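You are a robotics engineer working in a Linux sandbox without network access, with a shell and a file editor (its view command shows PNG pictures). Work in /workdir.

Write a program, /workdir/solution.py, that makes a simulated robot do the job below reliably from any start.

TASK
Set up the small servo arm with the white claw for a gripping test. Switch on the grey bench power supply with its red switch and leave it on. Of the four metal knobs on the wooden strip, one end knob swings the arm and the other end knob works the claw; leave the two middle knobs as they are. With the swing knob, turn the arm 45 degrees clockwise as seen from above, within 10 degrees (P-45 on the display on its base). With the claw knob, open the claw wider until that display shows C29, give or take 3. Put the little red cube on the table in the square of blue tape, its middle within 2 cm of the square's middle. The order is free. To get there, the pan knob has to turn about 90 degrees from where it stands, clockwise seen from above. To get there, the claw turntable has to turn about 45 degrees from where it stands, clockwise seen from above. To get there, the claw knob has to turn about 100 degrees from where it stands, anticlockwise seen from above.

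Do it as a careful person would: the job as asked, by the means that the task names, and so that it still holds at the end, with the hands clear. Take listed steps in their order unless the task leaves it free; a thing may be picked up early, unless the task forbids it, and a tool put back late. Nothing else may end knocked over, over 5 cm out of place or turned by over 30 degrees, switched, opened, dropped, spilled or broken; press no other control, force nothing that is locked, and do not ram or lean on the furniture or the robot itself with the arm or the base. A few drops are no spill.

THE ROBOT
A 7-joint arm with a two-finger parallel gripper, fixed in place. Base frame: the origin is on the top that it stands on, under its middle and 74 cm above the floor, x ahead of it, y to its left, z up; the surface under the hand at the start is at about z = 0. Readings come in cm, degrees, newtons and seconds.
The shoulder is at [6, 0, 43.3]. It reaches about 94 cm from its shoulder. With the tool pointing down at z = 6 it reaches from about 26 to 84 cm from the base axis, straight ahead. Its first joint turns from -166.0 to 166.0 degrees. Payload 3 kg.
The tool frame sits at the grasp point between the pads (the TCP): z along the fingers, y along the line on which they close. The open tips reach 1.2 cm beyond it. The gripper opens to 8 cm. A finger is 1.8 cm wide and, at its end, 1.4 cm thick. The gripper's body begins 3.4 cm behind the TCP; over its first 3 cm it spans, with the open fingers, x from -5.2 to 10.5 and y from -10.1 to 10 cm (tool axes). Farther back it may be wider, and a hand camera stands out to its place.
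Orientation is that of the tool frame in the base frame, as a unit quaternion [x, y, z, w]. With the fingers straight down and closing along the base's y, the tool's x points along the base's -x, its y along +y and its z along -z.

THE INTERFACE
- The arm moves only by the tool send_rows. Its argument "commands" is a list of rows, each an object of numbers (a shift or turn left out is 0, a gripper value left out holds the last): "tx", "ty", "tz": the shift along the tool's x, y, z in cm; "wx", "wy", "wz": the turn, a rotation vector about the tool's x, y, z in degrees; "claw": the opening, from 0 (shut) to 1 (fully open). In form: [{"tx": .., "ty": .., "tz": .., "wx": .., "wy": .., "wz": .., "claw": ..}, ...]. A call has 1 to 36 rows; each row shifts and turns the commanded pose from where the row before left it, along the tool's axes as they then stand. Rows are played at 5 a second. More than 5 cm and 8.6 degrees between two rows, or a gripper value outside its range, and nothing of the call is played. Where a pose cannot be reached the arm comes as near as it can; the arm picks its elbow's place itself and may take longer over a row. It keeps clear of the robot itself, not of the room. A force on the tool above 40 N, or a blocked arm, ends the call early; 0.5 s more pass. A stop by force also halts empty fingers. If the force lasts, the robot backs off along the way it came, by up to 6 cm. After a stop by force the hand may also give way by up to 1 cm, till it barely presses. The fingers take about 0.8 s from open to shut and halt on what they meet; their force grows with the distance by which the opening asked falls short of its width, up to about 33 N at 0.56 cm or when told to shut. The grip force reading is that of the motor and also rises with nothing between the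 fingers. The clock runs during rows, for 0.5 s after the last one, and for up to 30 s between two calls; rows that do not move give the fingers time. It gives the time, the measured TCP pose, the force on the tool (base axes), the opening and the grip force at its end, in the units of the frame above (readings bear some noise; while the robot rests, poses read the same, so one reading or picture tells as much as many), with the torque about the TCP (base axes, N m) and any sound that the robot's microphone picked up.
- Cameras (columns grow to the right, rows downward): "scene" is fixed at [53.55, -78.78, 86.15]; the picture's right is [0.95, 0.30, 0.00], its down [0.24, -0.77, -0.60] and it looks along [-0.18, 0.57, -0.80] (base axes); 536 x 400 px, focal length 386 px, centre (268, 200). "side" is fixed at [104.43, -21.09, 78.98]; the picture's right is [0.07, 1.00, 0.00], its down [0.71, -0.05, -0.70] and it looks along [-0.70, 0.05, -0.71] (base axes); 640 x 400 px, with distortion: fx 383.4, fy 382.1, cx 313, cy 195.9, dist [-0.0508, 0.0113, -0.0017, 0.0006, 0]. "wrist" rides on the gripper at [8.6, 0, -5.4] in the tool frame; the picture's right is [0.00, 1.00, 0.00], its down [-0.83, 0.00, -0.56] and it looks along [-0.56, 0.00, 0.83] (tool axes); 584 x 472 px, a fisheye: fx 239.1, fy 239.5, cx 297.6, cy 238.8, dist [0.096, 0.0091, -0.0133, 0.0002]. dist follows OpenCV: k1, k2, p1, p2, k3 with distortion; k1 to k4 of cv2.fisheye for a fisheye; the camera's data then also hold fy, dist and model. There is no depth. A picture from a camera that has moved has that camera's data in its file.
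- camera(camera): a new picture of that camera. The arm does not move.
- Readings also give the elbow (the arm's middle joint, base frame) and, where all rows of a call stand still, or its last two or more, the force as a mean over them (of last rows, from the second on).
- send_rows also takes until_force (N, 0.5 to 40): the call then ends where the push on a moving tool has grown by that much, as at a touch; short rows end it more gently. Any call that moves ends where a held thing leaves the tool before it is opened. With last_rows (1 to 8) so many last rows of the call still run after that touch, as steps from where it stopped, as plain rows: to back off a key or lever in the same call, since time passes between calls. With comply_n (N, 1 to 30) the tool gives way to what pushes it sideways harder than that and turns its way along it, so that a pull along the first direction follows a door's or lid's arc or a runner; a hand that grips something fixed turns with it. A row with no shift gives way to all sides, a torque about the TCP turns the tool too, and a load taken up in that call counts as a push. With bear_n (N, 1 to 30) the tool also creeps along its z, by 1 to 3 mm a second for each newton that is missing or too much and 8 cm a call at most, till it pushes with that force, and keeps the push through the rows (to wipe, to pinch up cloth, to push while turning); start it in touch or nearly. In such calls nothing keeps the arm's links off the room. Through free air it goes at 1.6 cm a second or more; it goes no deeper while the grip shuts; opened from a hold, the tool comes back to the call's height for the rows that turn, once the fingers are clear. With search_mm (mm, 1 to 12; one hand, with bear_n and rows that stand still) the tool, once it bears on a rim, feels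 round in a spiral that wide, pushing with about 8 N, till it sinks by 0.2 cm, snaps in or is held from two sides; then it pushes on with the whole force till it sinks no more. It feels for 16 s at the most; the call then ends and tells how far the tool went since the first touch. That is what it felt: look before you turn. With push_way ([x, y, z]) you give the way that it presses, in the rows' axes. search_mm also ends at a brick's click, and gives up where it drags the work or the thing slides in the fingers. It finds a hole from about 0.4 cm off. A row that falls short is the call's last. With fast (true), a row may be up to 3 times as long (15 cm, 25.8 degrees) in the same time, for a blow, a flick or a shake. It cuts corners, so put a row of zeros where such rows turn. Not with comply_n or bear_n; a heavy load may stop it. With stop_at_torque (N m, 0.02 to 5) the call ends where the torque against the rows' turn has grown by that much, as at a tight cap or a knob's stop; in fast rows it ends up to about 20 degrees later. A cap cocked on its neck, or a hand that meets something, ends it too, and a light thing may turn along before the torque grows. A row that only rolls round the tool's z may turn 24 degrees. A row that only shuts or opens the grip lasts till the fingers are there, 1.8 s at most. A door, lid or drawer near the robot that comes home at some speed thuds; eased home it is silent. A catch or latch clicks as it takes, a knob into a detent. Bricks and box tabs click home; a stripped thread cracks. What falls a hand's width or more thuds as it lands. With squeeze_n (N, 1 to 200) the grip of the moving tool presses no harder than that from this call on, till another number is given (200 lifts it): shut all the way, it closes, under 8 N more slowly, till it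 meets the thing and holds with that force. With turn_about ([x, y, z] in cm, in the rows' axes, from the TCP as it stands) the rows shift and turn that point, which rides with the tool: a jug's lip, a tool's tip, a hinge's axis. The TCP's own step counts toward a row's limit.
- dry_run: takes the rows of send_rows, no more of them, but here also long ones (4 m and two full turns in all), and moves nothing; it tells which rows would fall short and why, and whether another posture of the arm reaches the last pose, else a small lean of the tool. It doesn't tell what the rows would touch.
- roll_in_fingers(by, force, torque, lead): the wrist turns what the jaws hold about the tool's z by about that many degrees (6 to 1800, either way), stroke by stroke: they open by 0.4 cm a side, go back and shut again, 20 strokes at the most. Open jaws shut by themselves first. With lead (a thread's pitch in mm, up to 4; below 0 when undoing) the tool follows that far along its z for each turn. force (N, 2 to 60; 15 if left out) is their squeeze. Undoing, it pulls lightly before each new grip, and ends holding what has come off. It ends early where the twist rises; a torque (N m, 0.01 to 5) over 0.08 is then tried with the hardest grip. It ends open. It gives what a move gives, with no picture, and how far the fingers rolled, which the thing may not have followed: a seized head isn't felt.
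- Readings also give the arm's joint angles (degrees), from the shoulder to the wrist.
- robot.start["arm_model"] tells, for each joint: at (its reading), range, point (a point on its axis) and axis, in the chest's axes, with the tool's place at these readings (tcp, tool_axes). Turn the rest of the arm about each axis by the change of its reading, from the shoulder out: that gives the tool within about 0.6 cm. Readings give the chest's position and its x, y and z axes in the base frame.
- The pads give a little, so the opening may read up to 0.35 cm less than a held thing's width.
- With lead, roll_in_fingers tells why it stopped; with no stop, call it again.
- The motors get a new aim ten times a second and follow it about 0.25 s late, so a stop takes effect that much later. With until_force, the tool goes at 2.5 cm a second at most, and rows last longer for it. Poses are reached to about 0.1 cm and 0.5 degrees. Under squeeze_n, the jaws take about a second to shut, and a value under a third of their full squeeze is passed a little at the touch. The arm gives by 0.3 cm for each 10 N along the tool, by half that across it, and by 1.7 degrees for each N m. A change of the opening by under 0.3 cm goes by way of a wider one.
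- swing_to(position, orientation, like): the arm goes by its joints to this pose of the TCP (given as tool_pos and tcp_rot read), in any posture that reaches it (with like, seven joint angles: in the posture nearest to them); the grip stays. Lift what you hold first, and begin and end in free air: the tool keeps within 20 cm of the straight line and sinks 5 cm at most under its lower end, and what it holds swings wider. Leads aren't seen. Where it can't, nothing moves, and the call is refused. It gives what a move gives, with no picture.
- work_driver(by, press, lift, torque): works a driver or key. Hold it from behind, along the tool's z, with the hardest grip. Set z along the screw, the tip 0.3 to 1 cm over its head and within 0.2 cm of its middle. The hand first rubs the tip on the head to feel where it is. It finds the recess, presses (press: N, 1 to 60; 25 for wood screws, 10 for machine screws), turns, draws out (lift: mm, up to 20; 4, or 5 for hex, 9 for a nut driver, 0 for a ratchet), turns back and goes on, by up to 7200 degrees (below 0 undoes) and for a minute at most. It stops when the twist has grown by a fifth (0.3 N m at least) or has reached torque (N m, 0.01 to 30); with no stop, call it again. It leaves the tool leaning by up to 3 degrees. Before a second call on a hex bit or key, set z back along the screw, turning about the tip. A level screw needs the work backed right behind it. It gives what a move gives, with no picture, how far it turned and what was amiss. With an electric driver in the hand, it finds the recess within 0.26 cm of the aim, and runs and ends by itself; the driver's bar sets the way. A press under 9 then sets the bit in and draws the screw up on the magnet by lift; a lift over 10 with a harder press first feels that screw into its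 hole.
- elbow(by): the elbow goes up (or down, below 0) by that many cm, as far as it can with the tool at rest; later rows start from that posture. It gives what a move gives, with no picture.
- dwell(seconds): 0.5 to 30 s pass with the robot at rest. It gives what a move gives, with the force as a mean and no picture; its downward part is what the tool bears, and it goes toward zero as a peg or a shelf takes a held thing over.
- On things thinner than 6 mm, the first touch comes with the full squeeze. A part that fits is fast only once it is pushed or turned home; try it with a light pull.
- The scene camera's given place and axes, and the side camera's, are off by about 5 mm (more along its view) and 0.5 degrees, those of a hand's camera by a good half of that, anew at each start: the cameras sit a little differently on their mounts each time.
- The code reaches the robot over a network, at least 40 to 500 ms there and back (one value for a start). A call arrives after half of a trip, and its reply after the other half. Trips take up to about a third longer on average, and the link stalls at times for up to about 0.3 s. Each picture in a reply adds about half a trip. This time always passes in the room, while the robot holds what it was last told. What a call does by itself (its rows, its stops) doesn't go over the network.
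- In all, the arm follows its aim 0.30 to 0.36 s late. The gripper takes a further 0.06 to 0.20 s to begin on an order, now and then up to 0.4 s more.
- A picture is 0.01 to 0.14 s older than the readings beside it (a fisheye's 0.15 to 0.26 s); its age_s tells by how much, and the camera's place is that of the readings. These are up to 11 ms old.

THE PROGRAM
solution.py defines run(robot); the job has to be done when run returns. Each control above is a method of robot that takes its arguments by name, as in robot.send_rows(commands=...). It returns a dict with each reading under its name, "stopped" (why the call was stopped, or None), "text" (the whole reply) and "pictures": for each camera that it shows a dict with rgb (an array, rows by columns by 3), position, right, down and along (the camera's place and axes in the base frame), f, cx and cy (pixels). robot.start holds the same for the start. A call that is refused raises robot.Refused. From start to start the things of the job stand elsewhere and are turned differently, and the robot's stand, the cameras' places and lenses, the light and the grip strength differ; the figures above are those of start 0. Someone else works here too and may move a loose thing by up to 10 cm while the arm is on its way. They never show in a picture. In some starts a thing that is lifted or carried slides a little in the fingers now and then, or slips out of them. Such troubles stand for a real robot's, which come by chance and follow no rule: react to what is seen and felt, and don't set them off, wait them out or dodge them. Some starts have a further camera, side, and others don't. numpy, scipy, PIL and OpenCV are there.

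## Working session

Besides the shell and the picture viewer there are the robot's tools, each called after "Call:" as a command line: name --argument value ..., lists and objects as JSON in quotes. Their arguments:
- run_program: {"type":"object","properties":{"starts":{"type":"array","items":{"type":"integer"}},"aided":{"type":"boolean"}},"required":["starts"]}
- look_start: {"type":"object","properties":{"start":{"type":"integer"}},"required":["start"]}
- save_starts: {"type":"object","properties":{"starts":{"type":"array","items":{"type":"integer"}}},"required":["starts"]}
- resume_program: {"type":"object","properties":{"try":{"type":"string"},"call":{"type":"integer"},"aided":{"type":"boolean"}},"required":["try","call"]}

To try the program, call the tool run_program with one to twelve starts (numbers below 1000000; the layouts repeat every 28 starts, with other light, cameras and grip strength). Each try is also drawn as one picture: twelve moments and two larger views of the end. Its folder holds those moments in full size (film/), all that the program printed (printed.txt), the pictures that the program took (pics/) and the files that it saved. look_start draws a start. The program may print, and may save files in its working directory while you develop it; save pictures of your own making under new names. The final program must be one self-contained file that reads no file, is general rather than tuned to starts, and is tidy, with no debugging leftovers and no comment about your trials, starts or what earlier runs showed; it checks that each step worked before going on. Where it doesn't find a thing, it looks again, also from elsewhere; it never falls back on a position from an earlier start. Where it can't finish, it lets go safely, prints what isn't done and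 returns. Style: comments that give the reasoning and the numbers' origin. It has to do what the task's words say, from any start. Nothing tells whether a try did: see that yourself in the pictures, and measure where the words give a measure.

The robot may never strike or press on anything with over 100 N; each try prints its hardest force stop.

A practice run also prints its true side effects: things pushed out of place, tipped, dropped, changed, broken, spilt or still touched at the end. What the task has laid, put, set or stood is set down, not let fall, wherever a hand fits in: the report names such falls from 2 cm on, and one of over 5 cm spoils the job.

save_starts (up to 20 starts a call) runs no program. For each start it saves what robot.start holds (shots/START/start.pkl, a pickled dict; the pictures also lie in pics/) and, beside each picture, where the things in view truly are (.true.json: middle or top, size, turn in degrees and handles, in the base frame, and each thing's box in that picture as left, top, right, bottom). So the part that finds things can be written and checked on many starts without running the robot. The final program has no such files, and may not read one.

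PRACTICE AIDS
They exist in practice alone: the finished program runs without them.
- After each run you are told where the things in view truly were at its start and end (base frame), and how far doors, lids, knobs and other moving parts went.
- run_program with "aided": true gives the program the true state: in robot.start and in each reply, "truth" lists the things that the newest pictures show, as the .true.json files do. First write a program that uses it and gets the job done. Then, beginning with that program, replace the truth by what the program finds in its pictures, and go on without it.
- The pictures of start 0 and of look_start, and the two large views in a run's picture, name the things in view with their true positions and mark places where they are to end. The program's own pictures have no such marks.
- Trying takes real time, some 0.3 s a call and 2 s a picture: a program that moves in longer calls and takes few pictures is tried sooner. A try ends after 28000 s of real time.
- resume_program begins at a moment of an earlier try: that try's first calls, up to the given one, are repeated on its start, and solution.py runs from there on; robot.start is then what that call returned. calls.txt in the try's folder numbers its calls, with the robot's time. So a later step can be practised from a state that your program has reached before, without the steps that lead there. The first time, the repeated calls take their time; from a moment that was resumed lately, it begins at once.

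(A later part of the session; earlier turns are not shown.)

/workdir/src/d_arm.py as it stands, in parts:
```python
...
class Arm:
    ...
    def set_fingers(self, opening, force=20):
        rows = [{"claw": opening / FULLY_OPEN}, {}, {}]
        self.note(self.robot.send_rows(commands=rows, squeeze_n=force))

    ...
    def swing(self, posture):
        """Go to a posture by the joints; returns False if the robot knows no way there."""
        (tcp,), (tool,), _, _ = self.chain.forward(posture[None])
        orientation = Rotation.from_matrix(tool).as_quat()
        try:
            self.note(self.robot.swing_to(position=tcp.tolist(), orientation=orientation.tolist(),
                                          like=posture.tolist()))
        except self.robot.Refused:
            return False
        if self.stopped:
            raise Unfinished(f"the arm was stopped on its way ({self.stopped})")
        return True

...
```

Call:
run_program --starts '[616,646,675,704,734,764]'

```text
start 616: the program ran to its end; ended at 339 s after 171 calls; force stops 0; side effects: none; picture: runs/017_start616/film.png
truly, at the start (base frame, cm): power switch middle [76.8, 1.2, 8.1], turned to -12.0 degrees (shut -12.0, open 12.0); pan knob middle [8.1, -42.6, 2.9], turned to 0.0 degrees (shut -150.0, open 150.0); claw turntable middle [46.5, -30.9, 7.5], turned to -0.0 degrees (shut -75.0, open 75.0); claw knob middle [15.6, -36.7, 2.9], turned to 0.0 degrees (shut -150.0, open 150.0); test cube middle [66.3, -47.6, 0.8], turned -35.0 degrees; taped square top [61.8, -30.5, 0.0], turned 0.0 degrees; claw boom middle [51.2, -31.4, 8.6], turned to -0.0 degrees (shut -25.0, open 50.0); servo claw rig middle [46.5, -30.5, 2.5], turned 0.0 degrees; claw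 wrist middle [56.5, -31.1, 7.5], turned to 0.0 degrees (shut -75.0, open 75.0); servo lead middle [19.8, -25.7, 2.0]; claw finger middle [60.4, -32.5, 8.8], turned to 17.5 degrees (shut 0.0, open 35.0); claw thumb middle [60.4, -28.5, 8.8], turned to 17.5 degrees (shut 0.0, open 35.0); crocodile clip middle [11.2, -29.2, 5.3], turned -52.0 degrees; tilt knob middle [13.1, -38.7, 2.9], turned to -50.0 degrees (shut -150.0, open 150.0); green test lead middle [46.0, -16.9, 2.3]; roll knob middle [10.6, -40.6, 2.9], turned to -0.0 degrees (shut -150.0, open 150.0)
truly, at the end (base frame, cm): power switch middle [76.8, 1.2, 8.1], turned to 12.0 degrees (shut -12.0, open 12.0); claw turntable middle [46.2, -30.8, 7.5], turned to -44.3 degrees (shut -75.0, open 75.0); test cube middle [62.0, -30.6, 0.8], turned 45.0 degrees; taped square top [61.8, -30.5, 0.0], turned 0.0 degrees; claw thumb middle [58.1, -38.1, 8.8], turned to 29.0 degrees (shut 0.0, open 35.0); claw wrist middle [53.2, -37.9, 7.5], turned to 0.0 degrees (shut -75.0, open 75.0); claw boom middle [49.2, -34.4, 8.6], turned to -0.0 degrees (shut -25.0, open 50.0); claw finger middle [54.4, -41.9, 8.8], turned to 29.0 degrees (shut 0.0, open 35.0); servo claw rig middle [46.5, -30.5, 2.5], turned 0.0 degrees; small bolt middle [79.3, -23.3, 0.7], turned 160.0 degrees; servo lead rig plug middle [41.3, -28.4, 2.2], turned 0.0 degrees; small bolt middle [79.9, -21.9, 0.7], turned -160.0 degrees; green test lead middle [46.0, -16.9, 2.3]; small bolt middle [79.6, -20.7, 0.7], turned 24.0 degrees; screw dish middle [81.0, -22.0, 1.3], turned 0.0 degrees; small bolt middle [81.5, -23.9, 0.7], turned 8.0 degrees
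truly, parts that move: power switch turns from -12 (shut) to 12 (open) degrees: -12 at the start, -12 to 12 on the way, 12 at the end; pan knob turns from -150 (shut) to 150 (open) degrees: 0 at the start, -87.9 to 0 on the way, -87.9 at the end; claw turntable turns from -75 (shut) to 75 (open) degrees: -0 at the start, -44.3 to -0 on the way, -44.3 at the end; claw knob turns from -150 (shut) to 150 (open) degrees: 0 at the start, 0 to 98 on the way, 98 at the end; claw boom turns from -25 (shut) to 50 (open) degrees: -0 at the start, -0 to -0 on the way, -0 at the end; claw wrist turns from -75 (shut) to 75 (open) degrees: 0 at the start, 0 to 0 on the way, 0 at the end; claw finger turns from 0 (shut) to 35 (open) degrees: 17.5 at the start, 17.5 to 29 on the way, 29 at the end; claw thumb turns from 0 (shut) to 35 (open) degrees: 17.5 at the start, 17.5 to 29 on the way, 29 at the end
Done: the supply is on, the display shows P-44 and C29, and the cube is in the square.

start 646: the program ran to its end; ended at 337 s after 183 calls; force stops 0; side effects: none; picture: runs/017_start646/film.png
truly, at the start (base frame, cm): power switch middle [71.8, 1.2, 8.1], turned to -12.0 degrees (shut -12.0, open 12.0); pan knob middle [3.1, -42.6, 2.9], turned to 0.0 degrees (shut -150.0, open 150.0); claw turntable middle [41.5, -30.9, 7.5], turned to -0.0 degrees (shut -75.0, open 75.0); claw knob middle [10.6, -36.7, 2.9], turned to 0.0 degrees (shut -150.0, open 150.0); test cube middle [68.4, -44.2, 0.8], turned 8.0 degrees; taped square top [56.8, -30.5, 0.0], turned 0.0 degrees; tilt knob middle [8.1, -38.7, 2.9], turned to -50.0 degrees (shut -150.0, open 150.0); roll knob middle [5.6, -40.6, 2.9], turned to -0.0 degrees (shut -150.0, open 150.0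); knob board middle [6.3, -37.8, 2.0], turned 38.0 degrees; claw wire middle [0.6, -33.4, 5.8]; crocodile clip middle [-1.2, -35.0, 6.0], turned -52.0 degrees; crocodile clip middle [6.2, -29.2, 5.3], turned -52.0 degrees; tilt wire middle [2.0, -30.1, 6.1]; roll wire middle [-1.6, -34.7, 5.3]; pan wire middle [-1.5, -34.5, 5.4]; capacitor middle [1.4, -27.6, 7.4], turned -52.0 degrees
truly, at the end (base frame, cm): power switch middle [71.8, 1.2, 8.1], turned to 12.0 degrees (shut -12.0, open 12.0); pan knob middle [3.3, -42.5, 2.9], turned to -86.0 degrees (shut -150.0, open 150.0); claw turntable middle [41.3, -30.8, 7.5], turned to -41.8 degrees (shut -75.0, open 75.0); claw knob middle [10.7, -36.6, 2.9], turned to 95.8 degrees (shut -150.0, open 150.0); test cube middle [57.1, -30.3, 0.8], turned 135.0 degrees; taped square top [56.8, -30.5, 0.0], turned 0.0 degrees; claw thumb middle [53.4, -37.6, 8.8], turned to 28.9 degrees (shut 0.0, open 35.0); claw wrist middle [48.5, -37.6, 7.5], turned to 0.0 degrees (shut -75.0, open 75.0); claw finger middle [49.9, -41.5, 8.8], turned to 28.9 degrees (shut 0.0, open 35.0); claw boom middle [44.3, -34.3, 8.6], turned to -0.0 degrees (shut -25.0, open 50.0); servo claw rig middle [41.5, -30.5, 2.5], turned 0.0 degrees; small bolt middle [74.3, -23.3, 0.7], turned 160.0 degrees; small bolt middle [74.9, -21.9, 0.7], turned -160.0 degrees; servo lead rig plug middle [36.3, -28.4, 2.2], turned 0.0 degrees; green test lead middle [41.0, -16.9, 2.3]; small bolt middle [74.6, -20.7, 0.7], turned 24.0 degrees
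truly, parts that move: power switch turns from -12 (shut) to 12 (open) degrees: -12 at the start, -12 to 12 on the way, 12 at the end; pan knob turns from -150 (shut) to 150 (open) degrees: 0 at the start, -86 to 1.9 on the way, -86 at the end; claw turntable turns from -75 (shut) to 75 (open) degrees: -0 at the start, -41.8 to -0 on the way, -41.8 at the end; claw knob turns from -150 (shut) to 150 (open) degrees: 0 at the start, -0.2 to 95.8 on the way, 95.8 at the end; tilt knob turns from -150 (shut) to 150 (open) degrees: -50 at the start, -50 to -50 on the way, -50 at the end; roll knob turns from -150 (shut) to 150 (open) degrees: -0 at the start, -0 to -0 on the way, -0 at the end; claw boom turns from -25 (shut) to 50 (open) degrees: -0 at the start, -0 to -0 on the way, -0 at the end; claw wrist turns from -75 (shut) to 75 (open) degrees: 0 at the start, 0 to 0 on the way, 0 at the end
Setback: the cube is not in the fingers.
Done: the supply is on, the display shows P-42 and C29, and the cube is in the square.

start 675: the program ran to its end; ended at 398 s after 205 calls; force stops 1, the hardest at 40 N; side effects: none; picture: runs/017_start675/film.png
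truly, at the start (base frame, cm): power switch middle [76.8, 1.2, 8.1], turned to -12.0 degrees (shut -12.0, open 12.0); claw turntable middle [46.5, -30.9, 7.5], turned to -0.0 degrees (shut -75.0, open 75.0); test cube middle [60.3, -10.2, 0.8], turned 21.0 degrees; taped square top [61.8, -30.5, 0.0], turned 0.0 degrees; white test lead middle [48.9, -12.1, 2.2]; green test lead middle [46.0, -16.9, 2.3]; claw boom middle [51.2, -31.4, 8.6], turned to -0.0 degrees (shut -25.0, open 50.0); claw thumb middle [60.4, -28.5, 8.8], turned to 17.5 degrees (shut 0.0, open 35.0); claw wrist middle [56.5, -31.1, 7.5], turned to 0.0 degrees (shut -75.0, open 75.0); servo lead rig plug middle [41.3, -28.4, 2.2], turned 0.0 degrees; claw finger middle [60.4, -32.5, 8.8], turned to 17.5 degrees (shut 0.0, open 35.0); servo claw rig middle [46.5, -30.5, 2.5], turned 0.0 degrees; banana plug middle [76.0, 7.0, 9.1], turned 0.0 degrees; flux remover bottle middle [57.4, 12.8, 58.2], turned 10.0 degrees; servo lead middle [19.8, -25.7, 2.0]; parts jar middle [74.0, 11.0, 50.5], turned 0.0 degrees
truly, at the end (base frame, cm): power switch middle [76.8, 1.2, 8.1], turned to 12.0 degrees (shut -12.0, open 12.0); claw turntable middle [46.2, -30.7, 7.5], turned to -46.5 degrees (shut -75.0, open 75.0); test cube middle [62.0, -30.6, 0.8], turned -150.0 degrees; taped square top [61.8, -30.5, 0.0], turned 0.0 degrees; claw thumb middle [57.8, -38.6, 8.8], turned to 28.9 degrees (shut 0.0, open 35.0); claw wrist middle [52.9, -38.2, 7.5], turned to 0.0 degrees (shut -75.0, open 75.0); claw boom middle [49.0, -34.5, 8.6], turned to -0.0 degrees (shut -25.0, open 50.0); claw finger middle [54.0, -42.2, 8.8], turned to 28.9 degrees (shut 0.0, open 35.0); servo claw rig middle [46.5,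 -30.5, 2.5], turned 0.0 degrees; small bolt middle [79.3, -23.3, 0.7], turned 160.0 degrees; servo lead rig plug middle [41.3, -28.4, 2.2], turned 0.0 degrees; green test lead middle [46.0, -16.9, 2.3]; small bolt middle [79.9, -21.9, 0.7], turned -160.0 degrees; small bolt middle [79.6, -20.7, 0.7], turned 24.0 degrees; screw dish middle [81.0, -22.0, 1.3], turned 0.0 degrees; small bolt middle [81.5, -23.9, 0.7], turned 8.0 degrees
truly, parts that move: power switch turns from -12 (shut) to 12 (open) degrees: -12 at the start, -12 to 12 on the way, 12 at the end; claw turntable turns from -75 (shut) to 75 (open) degrees: -0 at the start, -46.5 to -0 on the way, -46.5 at the end; claw boom turns from -25 (shut) to 50 (open) degrees: -0 at the start, -0 to -0 on the way, -0 at the end; claw thumb turns from 0 (shut) to 35 (open) degrees: 17.5 at the start, 17.5 to 28.9 on the way, 28.9 at the end; claw wrist turns from -75 (shut) to 75 (open) degrees: 0 at the start, 0 to 0 on the way, 0 at the end; claw finger turns from 0 (shut) to 35 (open) degrees: 17.5 at the start, 17.5 to 28.9 on the way, 28.9 at the end; voltage dial turns from 0 (shut) to 270 (open) degrees: 112.5 at the start, 112.5 to 112.5 on the way, 112.5 at the end; pan knob turns from -150 (shut) to 150 (open) degrees: 0 at the start, -92.3 to 0.2 on the way, -92.3 at the end
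Done: the supply is on, the display shows P-46 and C29, and the cube is in the square.

start 704: the program ran to its end; ended at 282 s after 152 calls; force stops 0; side effects: none; picture: runs/017_start704/film.png
truly, at the start (base frame, cm): power switch middle [76.8, 1.2, 8.1], turned to -12.0 degrees (shut -12.0, open 12.0); pan knob middle [8.1, -42.6, 2.9], turned to 0.0 degrees (shut -150.0, open 150.0); claw turntable middle [46.5, -30.9, 7.5], turned to -0.0 degrees (shut -75.0, open 75.0); claw knob middle [15.6, -36.7, 2.9], turned to 0.0 degrees (shut -150.0, open 150.0); test cube middle [49.6, -21.4, 0.8], turned -114.0 degrees; taped square top [61.8, -30.5, 0.0], turned 0.0 degrees; claw boom middle [51.2, -31.4, 8.6], turned to -0.0 degrees (shut -25.0, open 50.0); claw wrist middle [56.5, -31.1, 7.5], turned to 0.0 degrees (shut -75.0, open 75.0); servo lead rig plug middle [41.3, -28.4, 2.2], turned 0.0 degrees; claw thumb middle [60.4, -28.5, 8.8], turned to 17.5 degrees (shut 0.0, open 35.0); claw finger middle [60.4, -32.5, 8.8], turned to 17.5 degrees (shut 0.0, open 35.0); servo claw rig middle [46.5, -30.5, 2.5], turned 0.0 degrees; green test lead middle [46.0, -16.9, 2.3]; white test lead middle [48.9, -12.1, 2.2]; servo lead middle [19.8, -25.7, 2.0]; crocodile clip middle [11.2, -29.2, 5.3], turned -52.0 degrees
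truly, at the end (base frame, cm): power switch middle [76.8, 1.2, 8.1], turned to 12.0 degrees (shut -12.0, open 12.0); pan knob middle [8.0, -42.7, 2.9], turned to -84.7 degrees (shut -150.0, open 150.0); claw turntable middle [46.3, -30.8, 7.5], turned to -42.7 degrees (shut -75.0, open 75.0); claw knob middle [15.5, -36.9, 2.9], turned to 96.0 degrees (shut -150.0, open 150.0); test cube middle [62.0, -30.5, 0.8], turned -120.0 degrees; taped square top [61.8, -30.5, 0.0], turned 0.0 degrees; claw thumb middle [58.3, -37.8, 8.8], turned to 28.9 degrees (shut 0.0, open 35.0); claw wrist middle [53.4, -37.7, 7.5], turned to 0.0 degrees (shut -75.0, open 75.0); claw finger middle [54.7, -41.6, 8.8], turned to 28.9 degrees (shut 0.0, open 35.0); claw boom middle [49.3, -34.3, 8.6], turned to -0.0 degrees (shut -25.0, open 50.0); servo claw rig middle [46.5, -30.5, 2.5], turned 0.0 degrees; small bolt middle [79.3, -23.3, 0.7], turned 160.0 degrees; servo lead rig plug middle [41.3, -28.4, 2.2], turned 0.0 degrees; small bolt middle [79.9, -21.9, 0.7], turned -160.0 degrees; green test lead middle [46.0, -16.9, 2.3]; small bolt middle [79.6, -20.7, 0.7], turned 24.0 degrees
truly, parts that move: power switch turns from -12 (shut) to 12 (open) degrees: -12 at the start, -12 to 12 on the way, 12 at the end; pan knob turns from -150 (shut) to 150 (open) degrees: 0 at the start, -84.8 to 3.4 on the way, -84.7 at the end; claw turntable turns from -75 (shut) to 75 (open) degrees: -0 at the start, -42.7 to 2.1 on the way, -42.7 at the end; claw knob turns from -150 (shut) to 150 (open) degrees: 0 at the start, 0 to 96 on the way, 96 at the end; claw boom turns from -25 (shut) to 50 (open) degrees: -0 at the start, -0 to -0 on the way, -0 at the end; claw wrist turns from -75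 (shut) to 75 (open) degrees: 0 at the start, 0 to 0 on the way, 0 at the end; claw thumb turns from 0 (shut) to 35 (open) degrees: 17.5 at the start, 17.5 to 28.9 on the way, 28.9 at the end; claw finger turns from 0 (shut) to 35 (open) degrees: 17.5 at the start, 17.5 to 28.9 on the way, 28.9 at the end
Done: the supply is on, the display shows P-43 and C29, and the cube is in the square.

start 734: the program ran to its end; ended at 613 s after 319 calls; force stops 0; side effects: none; picture: runs/017_start734/film.png
truly, at the start (base frame, cm): power switch middle [-1.2, 66.8, 8.1], turned to -12.0 degrees (shut -12.0, open 12.0); pan knob middle [42.6, -1.9, 2.9], turned to 0.0 degrees (shut -150.0, open 150.0); claw turntable middle [30.9, 36.5, 7.5], turned to -0.0 degrees (shut -75.0, open 75.0); claw knob middle [36.7, 5.6, 2.9], turned to 0.0 degrees (shut -150.0, open 150.0); test cube middle [41.5, 47.8, 0.8], turned -174.0 degrees; taped square top [30.5, 51.8, 0.0], turned 90.0 degrees; claw boom middle [31.4, 41.2, 8.6], turned to -0.0 degrees (shut -25.0, open 50.0); servo lead rig plug middle [28.4, 31.3, 2.2], turned 90.0 degrees; servo claw rig middle [30.5, 36.5, 2.5], turned 90.0 degrees; claw wrist middle [31.1, 46.5, 7.5], turned to 0.0 degrees (shut -75.0, open 75.0); claw finger middle [32.5, 50.4, 8.8], turned to 17.5 degrees (shut 0.0, open 35.0); tilt knob middle [38.7, 3.1, 2.9], turned to -50.0 degrees (shut -150.0, open 150.0); claw thumb middle [28.5, 50.4, 8.8], turned to 17.5 degrees (shut 0.0, open 35.0); roll knob middle [40.6, 0.6, 2.9], turned to -0.0 degrees (shut -150.0, open 150.0); knob board middle [37.8, 1.3, 2.0], turned 128.0 degrees; servo lead middle [25.7, 9.8, 2.0]
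truly, at the end (base frame, cm): pan knob middle [42.7, -1.9, 2.9], turned to -89.9 degrees (shut -150.0, open 150.0); claw turntable middle [30.8, 36.2, 7.5], turned to -44.5 degrees (shut -75.0, open 75.0); claw knob middle [36.8, 5.5, 2.9], turned to 92.2 degrees (shut -150.0, open 150.0); test cube middle [30.7, 51.9, 0.8], turned -134.0 degrees; taped square top [30.5, 51.8, 0.0], turned 90.0 degrees; claw thumb middle [38.2, 48.0, 8.8], turned to 28.7 degrees (shut 0.0, open 35.0); claw wrist middle [38.0, 43.2, 7.5], turned to 0.0 degrees (shut -75.0, open 75.0); claw finger middle [41.9, 44.4, 8.8], turned to 28.7 degrees (shut 0.0, open 35.0); claw boom middle [34.4, 39.2, 8.6], turned to -0.1 degrees (shut -25.0, open 50.0); servo claw rig middle [30.5, 36.5, 2.5], turned 90.0 degrees; small bolt middle [23.3, 69.3, 0.7], turned -110.0 degrees; servo lead rig plug middle [28.4, 31.3, 2.2], turned 90.0 degrees; small bolt middle [21.9, 69.9, 0.7], turned -70.0 degrees; green test lead middle [16.9, 36.0, 2.3]; small bolt middle [20.7, 69.6, 0.7], turned 114.0 degrees; small bolt middle [23.9, 71.5, 0.7], turned 98.0 degrees
truly, parts that move: power switch turns from -12 (shut) to 12 (open) degrees: -12 at the start, -12 to 12 on the way, 12 at the end; pan knob turns from -150 (shut) to 150 (open) degrees: 0 at the start, -91.1 to 102.8 on the way, -89.9 at the end; claw turntable turns from -75 (shut) to 75 (open) degrees: -0 at the start, -46 to 50.8 on the way, -44.5 at the end; claw knob turns from -150 (shut) to 150 (open) degrees: 0 at the start, -0.4 to 92.2 on the way, 92.2 at the end; claw boom turns from -25 (shut) to 50 (open) degrees: -0 at the start, -0.1 to -0 on the way, -0.1 at the end; claw wrist turns from -75 (shut) to 75 (open) degrees: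 0 at the start, 0 to 0 on the way, 0 at the end; claw finger turns from 0 (shut) to 35 (open) degrees: 17.5 at the start, 17.5 to 28.7 on the way, 28.7 at the end; tilt knob turns from -150 (shut) to 150 (open) degrees: -50 at the start, -50 to -50 on the way, -50 at the end
Done: the supply is on, the display shows P-44 and C29, and the cube is in the square.

start 764: the program ran to its end; ended at 300 s after 161 calls; force stops 0; side effects: none; picture: runs/017_start764/film.png
truly, at the start (base frame, cm): power switch middle [76.8, 1.2, 8.1], turned to -12.0 degrees (shut -12.0, open 12.0); claw turntable middle [46.5, -30.9, 7.5], turned to -0.0 degrees (shut -75.0, open 75.0); claw knob middle [15.6, -36.7, 2.9], turned to 0.0 degrees (shut -150.0, open 150.0); test cube middle [64.4, -16.5, 0.8], turned -178.0 degrees; taped square top [61.8, -30.5, 0.0], turned 0.0 degrees; claw boom middle [51.2, -31.4, 8.6], turned to -0.0 degrees (shut -25.0, open 50.0); claw wrist middle [56.5, -31.1, 7.5], turned to 0.0 degrees (shut -75.0, open 75.0); claw thumb middle [60.4, -28.5, 8.8], turned to 17.5 degrees (shut 0.0, open 35.0); claw finger middle [60.4, -32.5, 8.8], turned to 17.5 degrees (shut 0.0, open 35.0); servo claw rig middle [46.5, -30.5, 2.5], turned 0.0 degrees; green test lead middle [46.0, -16.9, 2.3]; white test lead middle [48.9, -12.1, 2.2]; servo lead middle [19.8, -25.7, 2.0]; crocodile clip middle [11.2, -29.2, 5.3], turned -52.0 degrees
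truly, at the end (base frame, cm): power switch middle [76.8, 1.2, 8.1], turned to 12.0 degrees (shut -12.0, open 12.0); claw turntable middle [46.3, -30.8, 7.5], turned to -42.3 degrees (shut -75.0, open 75.0); test cube middle [61.8, -30.5, 0.8], turned 149.0 degrees; taped square top [61.8, -30.5, 0.0], turned 0.0 degrees; claw thumb middle [58.3, -37.7, 8.8], turned to 28.9 degrees (shut 0.0, open 35.0); claw wrist middle [53.5, -37.7, 7.5], turned to 0.0 degrees (shut -75.0, open 75.0); claw finger middle [54.8, -41.6, 8.8], turned to 28.9 degrees (shut 0.0, open 35.0); claw boom middle [49.3, -34.3, 8.6], turned to -0.0 degrees (shut -25.0, open 50.0); servo claw rig middle [46.5, -30.5, 2.5], turned 0.0 degrees; small bolt middle [79.3, -23.3, 0.7], turned 160.0 degrees; servo lead rig plug middle [41.3, -28.4, 2.2], turned 0.0 degrees; green test lead middle [46.0, -16.9, 2.3]; small bolt middle [79.9, -21.9, 0.7], turned -160.0 degrees; small bolt middle [79.6, -20.7, 0.7], turned 24.0 degrees; screw dish middle [81.0, -22.0, 1.3], turned 0.0 degrees; small bolt middle [81.5, -23.9, 0.7], turned 8.0 degrees
truly, parts that move: power switch turns from -12 (shut) to 12 (open) degrees: -12 at the start, -12 to 12 on the way, 12 at the end; claw turntable turns from -75 (shut) to 75 (open) degrees: -0 at the start, -42.3 to -0 on the way, -42.3 at the end; claw knob turns from -150 (shut) to 150 (open) degrees: 0 at the start, 0 to 96.7 on the way, 96.7 at the end; claw boom turns from -25 (shut) to 50 (open) degrees: -0 at the start, -0 to -0 on the way, -0 at the end; claw wrist turns from -75 (shut) to 75 (open) degrees: 0 at the start, 0 to 0 on the way, 0 at the end; claw thumb turns from 0 (shut) to 35 (open) degrees: 17.5 at the start, 17.5 to 28.9 on the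 way, 28.9 at the end; claw finger turns from 0 (shut) to 35 (open) degrees: 17.5 at the start, 17.5 to 28.9 on the way, 28.9 at the end; voltage dial turns from 0 (shut) to 270 (open) degrees: 112.5 at the start, 112.5 to 112.5 on the way, 112.5 at the end
Done: the supply is on, the display shows P-42 and C29, and the cube is in the square.
```

```bash
cd /workdir; grep -n -i -v -E "^[0-9]+ [0-9.]+ s (swing_to|send_rows|dwell|camera)$" runs/017_start675/calls.txt | head; sed -n 1,40p runs/017_start675/calls.txt | tr '\n' ';'; echo; ls runs/017_start675/film | tr '\n' ' '; echo; grep -n -i -v -E "^[0-9]+ [0-9.]+ s (swing_to|send_rows|dwell|camera)$" runs/017_start646/calls.txt | head; sed -n '112,183p' runs/017_start646/calls.txt | tr '\n' ';' | sed 's/send_rows/rows/g; s/swing_to/sw/g'; ls runs/017_start646/pics/*.png | sed 's#.*/##' | tail -18 | tr '\n' ' '
```

```text
1 1.4 s dwell;2 1.6 s camera;3 2.2 s camera;4 2.6 s camera;5 4.9 s swing_to;6 7.1 s swing_to;7 8.9 s swing_to;8 10.4 s swing_to;9 12.3 s swing_to;10 13.6 s dwell;11 13.9 s camera;12 18.9 s send_rows;13 20.5 s swing_to;14 21.8 s swing_to;15 23.2 s swing_to;16 24.6 s dwell;17 24.8 s camera;18 26.2 s swing_to;19 30.8 s send_rows;20 32.2 s send_rows;21 33.5 s swing_to;22 35.5 s swing_to;23 37.1 s swing_to;24 39.1 s send_rows;25 40.5 s dwell;26 40.8 s camera;27 42.3 s dwell;28 42.6 s camera;29 43.2 s camera;30 43.5 s camera;31 47.1 s swing_to;32 49.1 s swing_to;33 50.7 s swing_to;34 52.0 s dwell;35 52.3 s camera;36 53.8 s swing_to;37 59.4 s send_rows;38 60.7 s dwell;39 61.0 s camera;40 63.9 s dwell;
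00_0s.png 01_25s.png 02_43s.png 03_72s.png 04_92s.png 05_118s.png 06_145s.png 07_182s.png 08_228s.png 09_282s.png 10_333s.png 11_398s.png 
112 202.0 s dwell;113 202.1 s camera;114 203.5 s dwell;115 203.6 s camera;116 203.8 s camera;117 204.0 s camera;118 206.3 s sw;119 207.9 s sw;120 209.1 s dwell;121 209.2 s camera;122 214.7 s sw;123 218.2 s rows;124 219.3 s dwell;125 219.4 s camera;126 223.3 s rows;127 226.3 s rows;128 227.2 s rows;129 228.8 s rows;130 231.6 s rows;131 232.7 s dwell;132 234.4 s rows;133 241.0 s rows;134 242.7 s rows;135 244.2 s sw;136 245.4 s dwell;137 245.5 s camera;138 247.3 s sw;139 248.5 s dwell;140 248.5 s camera;141 261.0 s sw;142 264.5 s rows;143 265.7 s dwell;144 265.8 s camera;145 268.9 s rows;146 271.9 s rows;147 272.8 s rows;148 273.7 s rows;149 274.6 s rows;150 276.5 s rows;151 279.0 s rows;152 281.1 s rows;153 282.1 s sw;154 283.1 s sw;155 285.1 s sw;156 286.9 s sw;157 288.8 s sw;158 290.7 s sw;159 292.5 s sw;160 294.4 s sw;161 296.0 s sw;162 297.4 s sw;163 299.3 s rows;164 300.2 s rows;165 301.4 s dwell;166 303.1 s rows;167 304.6 s rows;168 311.0 s rows;169 312.7 s rows;170 314.2 s sw;171 315.4 s dwell;172 315.5 s camera;173 317.8 s sw;174 319.1 s dwell;175 319.2 s camera;176 320.4 s sw;177 325.8 s rows;178 327.0 s dwell;179 327.1 s camera;180 334.2 s rows;181 336.0 s sw;182 337.1 s dwell;183 337.2 s camera;124_wrist.png 129_wrist.png 131_wrist.png 132_scene.png 133_side.png 137_wrist.png 140_wrist.png 141_scene.png 142_side.png 146_wrist.png 151_wrist.png 165_wrist.png 168_wrist.png 173_wrist.png 204_wrist.png 207_wrist.png 211_wrist.png 216_wrist.png 
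```

View /workdir/runs/017_start675/film.png

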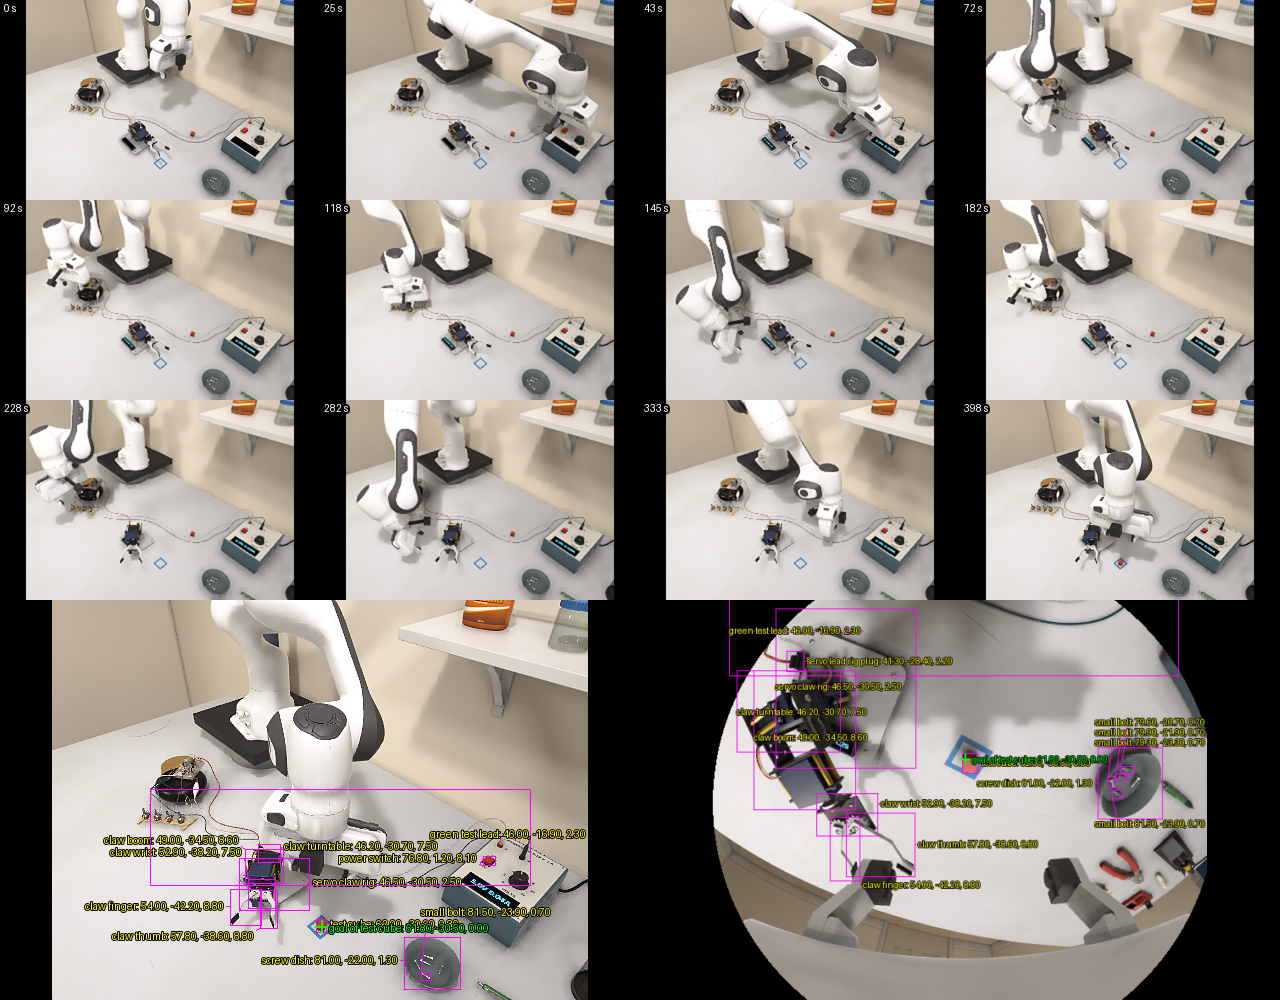

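```bash
cd /workdir && md5sum solution.py && wc -l solution.py src/* && ls -d */ | head -80
```

```text
6fc1a0a40d1a52098682945343f53843  solution.py
  1265 solution.py
   138 src/a_head.py
   117 src/b_view.py
   111 src/c_things.py
    92 src/c_x_display.py
   303 src/d_arm.py
   504 src/f_job.py
  2530 total
__pycache__/
pics/
runs/
shots/
src/
src_bak1/
src_bak2/
start0/
v/
```

```bash
cd /workdir && cat mk.sh dev3.py && find . -maxdepth 2 -name "017*"
```

```text
#!/bin/sh
# assemble solution.py; optional argument: a dev tail
cd /workdir
cat $(ls src/[a-f]_*.py) $1 > solution.py
python3 -m py_compile solution.py


import time as _time
np.set_printoptions(suppress=True, precision=2)
_LOG = open("trace.txt", "w")
def _p(*a):
    print(*a, file=_LOG, flush=True)
def _wrap(cls, name, show):
    f = getattr(cls, name)
    def g(self, *a, **k):
        try:
            r = f(self, *a, **k)
        except Exception as e:
            _p("!!", name, repr(e)); raise
        _p(show(self, r, *a, **k)); return r
    setattr(cls, name, g)
_wrap(Arm, "swing", lambda s, r, q: f"      swing {r} {q.round()} dq {np.abs(q - s.posture).max():.1f} {s.position} {s.chain.judge(s.posture[None], s.room)[1]}")
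_wrap(Arm, "feel", lambda s, r, p, *a, **k: f"        feel {s.position} err {s.position - p} {s.posture.round()} {s.chain.judge(s.posture[None], s.room)[1]} {s.stopped or ''}")
_wrap(Arm, "set_fingers", lambda s, r, *a: f"        fingers {a} -> {s.opening}")
_wrap(Arm, "roll", lambda s, r, d: f"    roll {d:.0f} {s.opening} {s.position} {s.posture.round()} {s.stopped or ''}")
_wrap(Arm, "go", lambda s, r, *a, **k: f"    go {r.position} {r.facing:.0f} {r.lean} {r.dislike:.0f}")
_wrap(Job, "matches", lambda s, r, t, v, *a: f"  matches {t.name} {len(v)} " + " ".join(f"{m[0]:.2f}{m[1]}" for m in r[:3]))
_wrap(Job, "read_values", lambda s, r: f"values {s.values} {s.values_read}")
_wrap(Job, "switch_on", lambda s, r: f"on; mount {s.mount_error} {s.mount_fit:.2f}")
_wrap(Job, "turn_knob", lambda s, r, a, d: f"knob {a} {d:.0f}")
_wrap(Job, "pick_cube", lambda s, r, *a: f"picked {s.arm.opening}")
_wrap(Job, "carry_cube", lambda s, r, *a: f"carried {s.arm.position} {s.arm.opening}")
_wrap(Job, "plan_cube", lambda s, r, c, *a: f"plan {c} pan {r.pan} grip {r.grip.facing:.0f} {r.grip.lean} {r.grip.dislike:.0f} landing {r.landing.facing:.0f} {r.landing.lean} hops {len(r.postures)}")
_ml = match_line
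def match_line(view, poses, pattern):
    r = _ml(view, poses, pattern)
    if len(poses) == 1:
        _p("  text " + "".join(c[np.argmax(f[0])] for c, f in r) + " %.2f lead %.2f" % (min(f.max() for c, f in r), min(np.diff(np.sort(f[0]))[-1] for c, f in r if c == DIGITS)))
    return r
_sa = View.sample
def _sample(self, name, points):
    r = _sa(self, name, points)
    if name == "glow" and np.shape(points) == SUPPLY_DISPLAY.shape: _p(f"  lit {r[0].mean():.2f}")
    return r
View.sample = _sample
./runs/017_start616
./runs/017_start646
./runs/017_start675
./runs/017_start764
./runs/017_start734
./runs/017_start704
```

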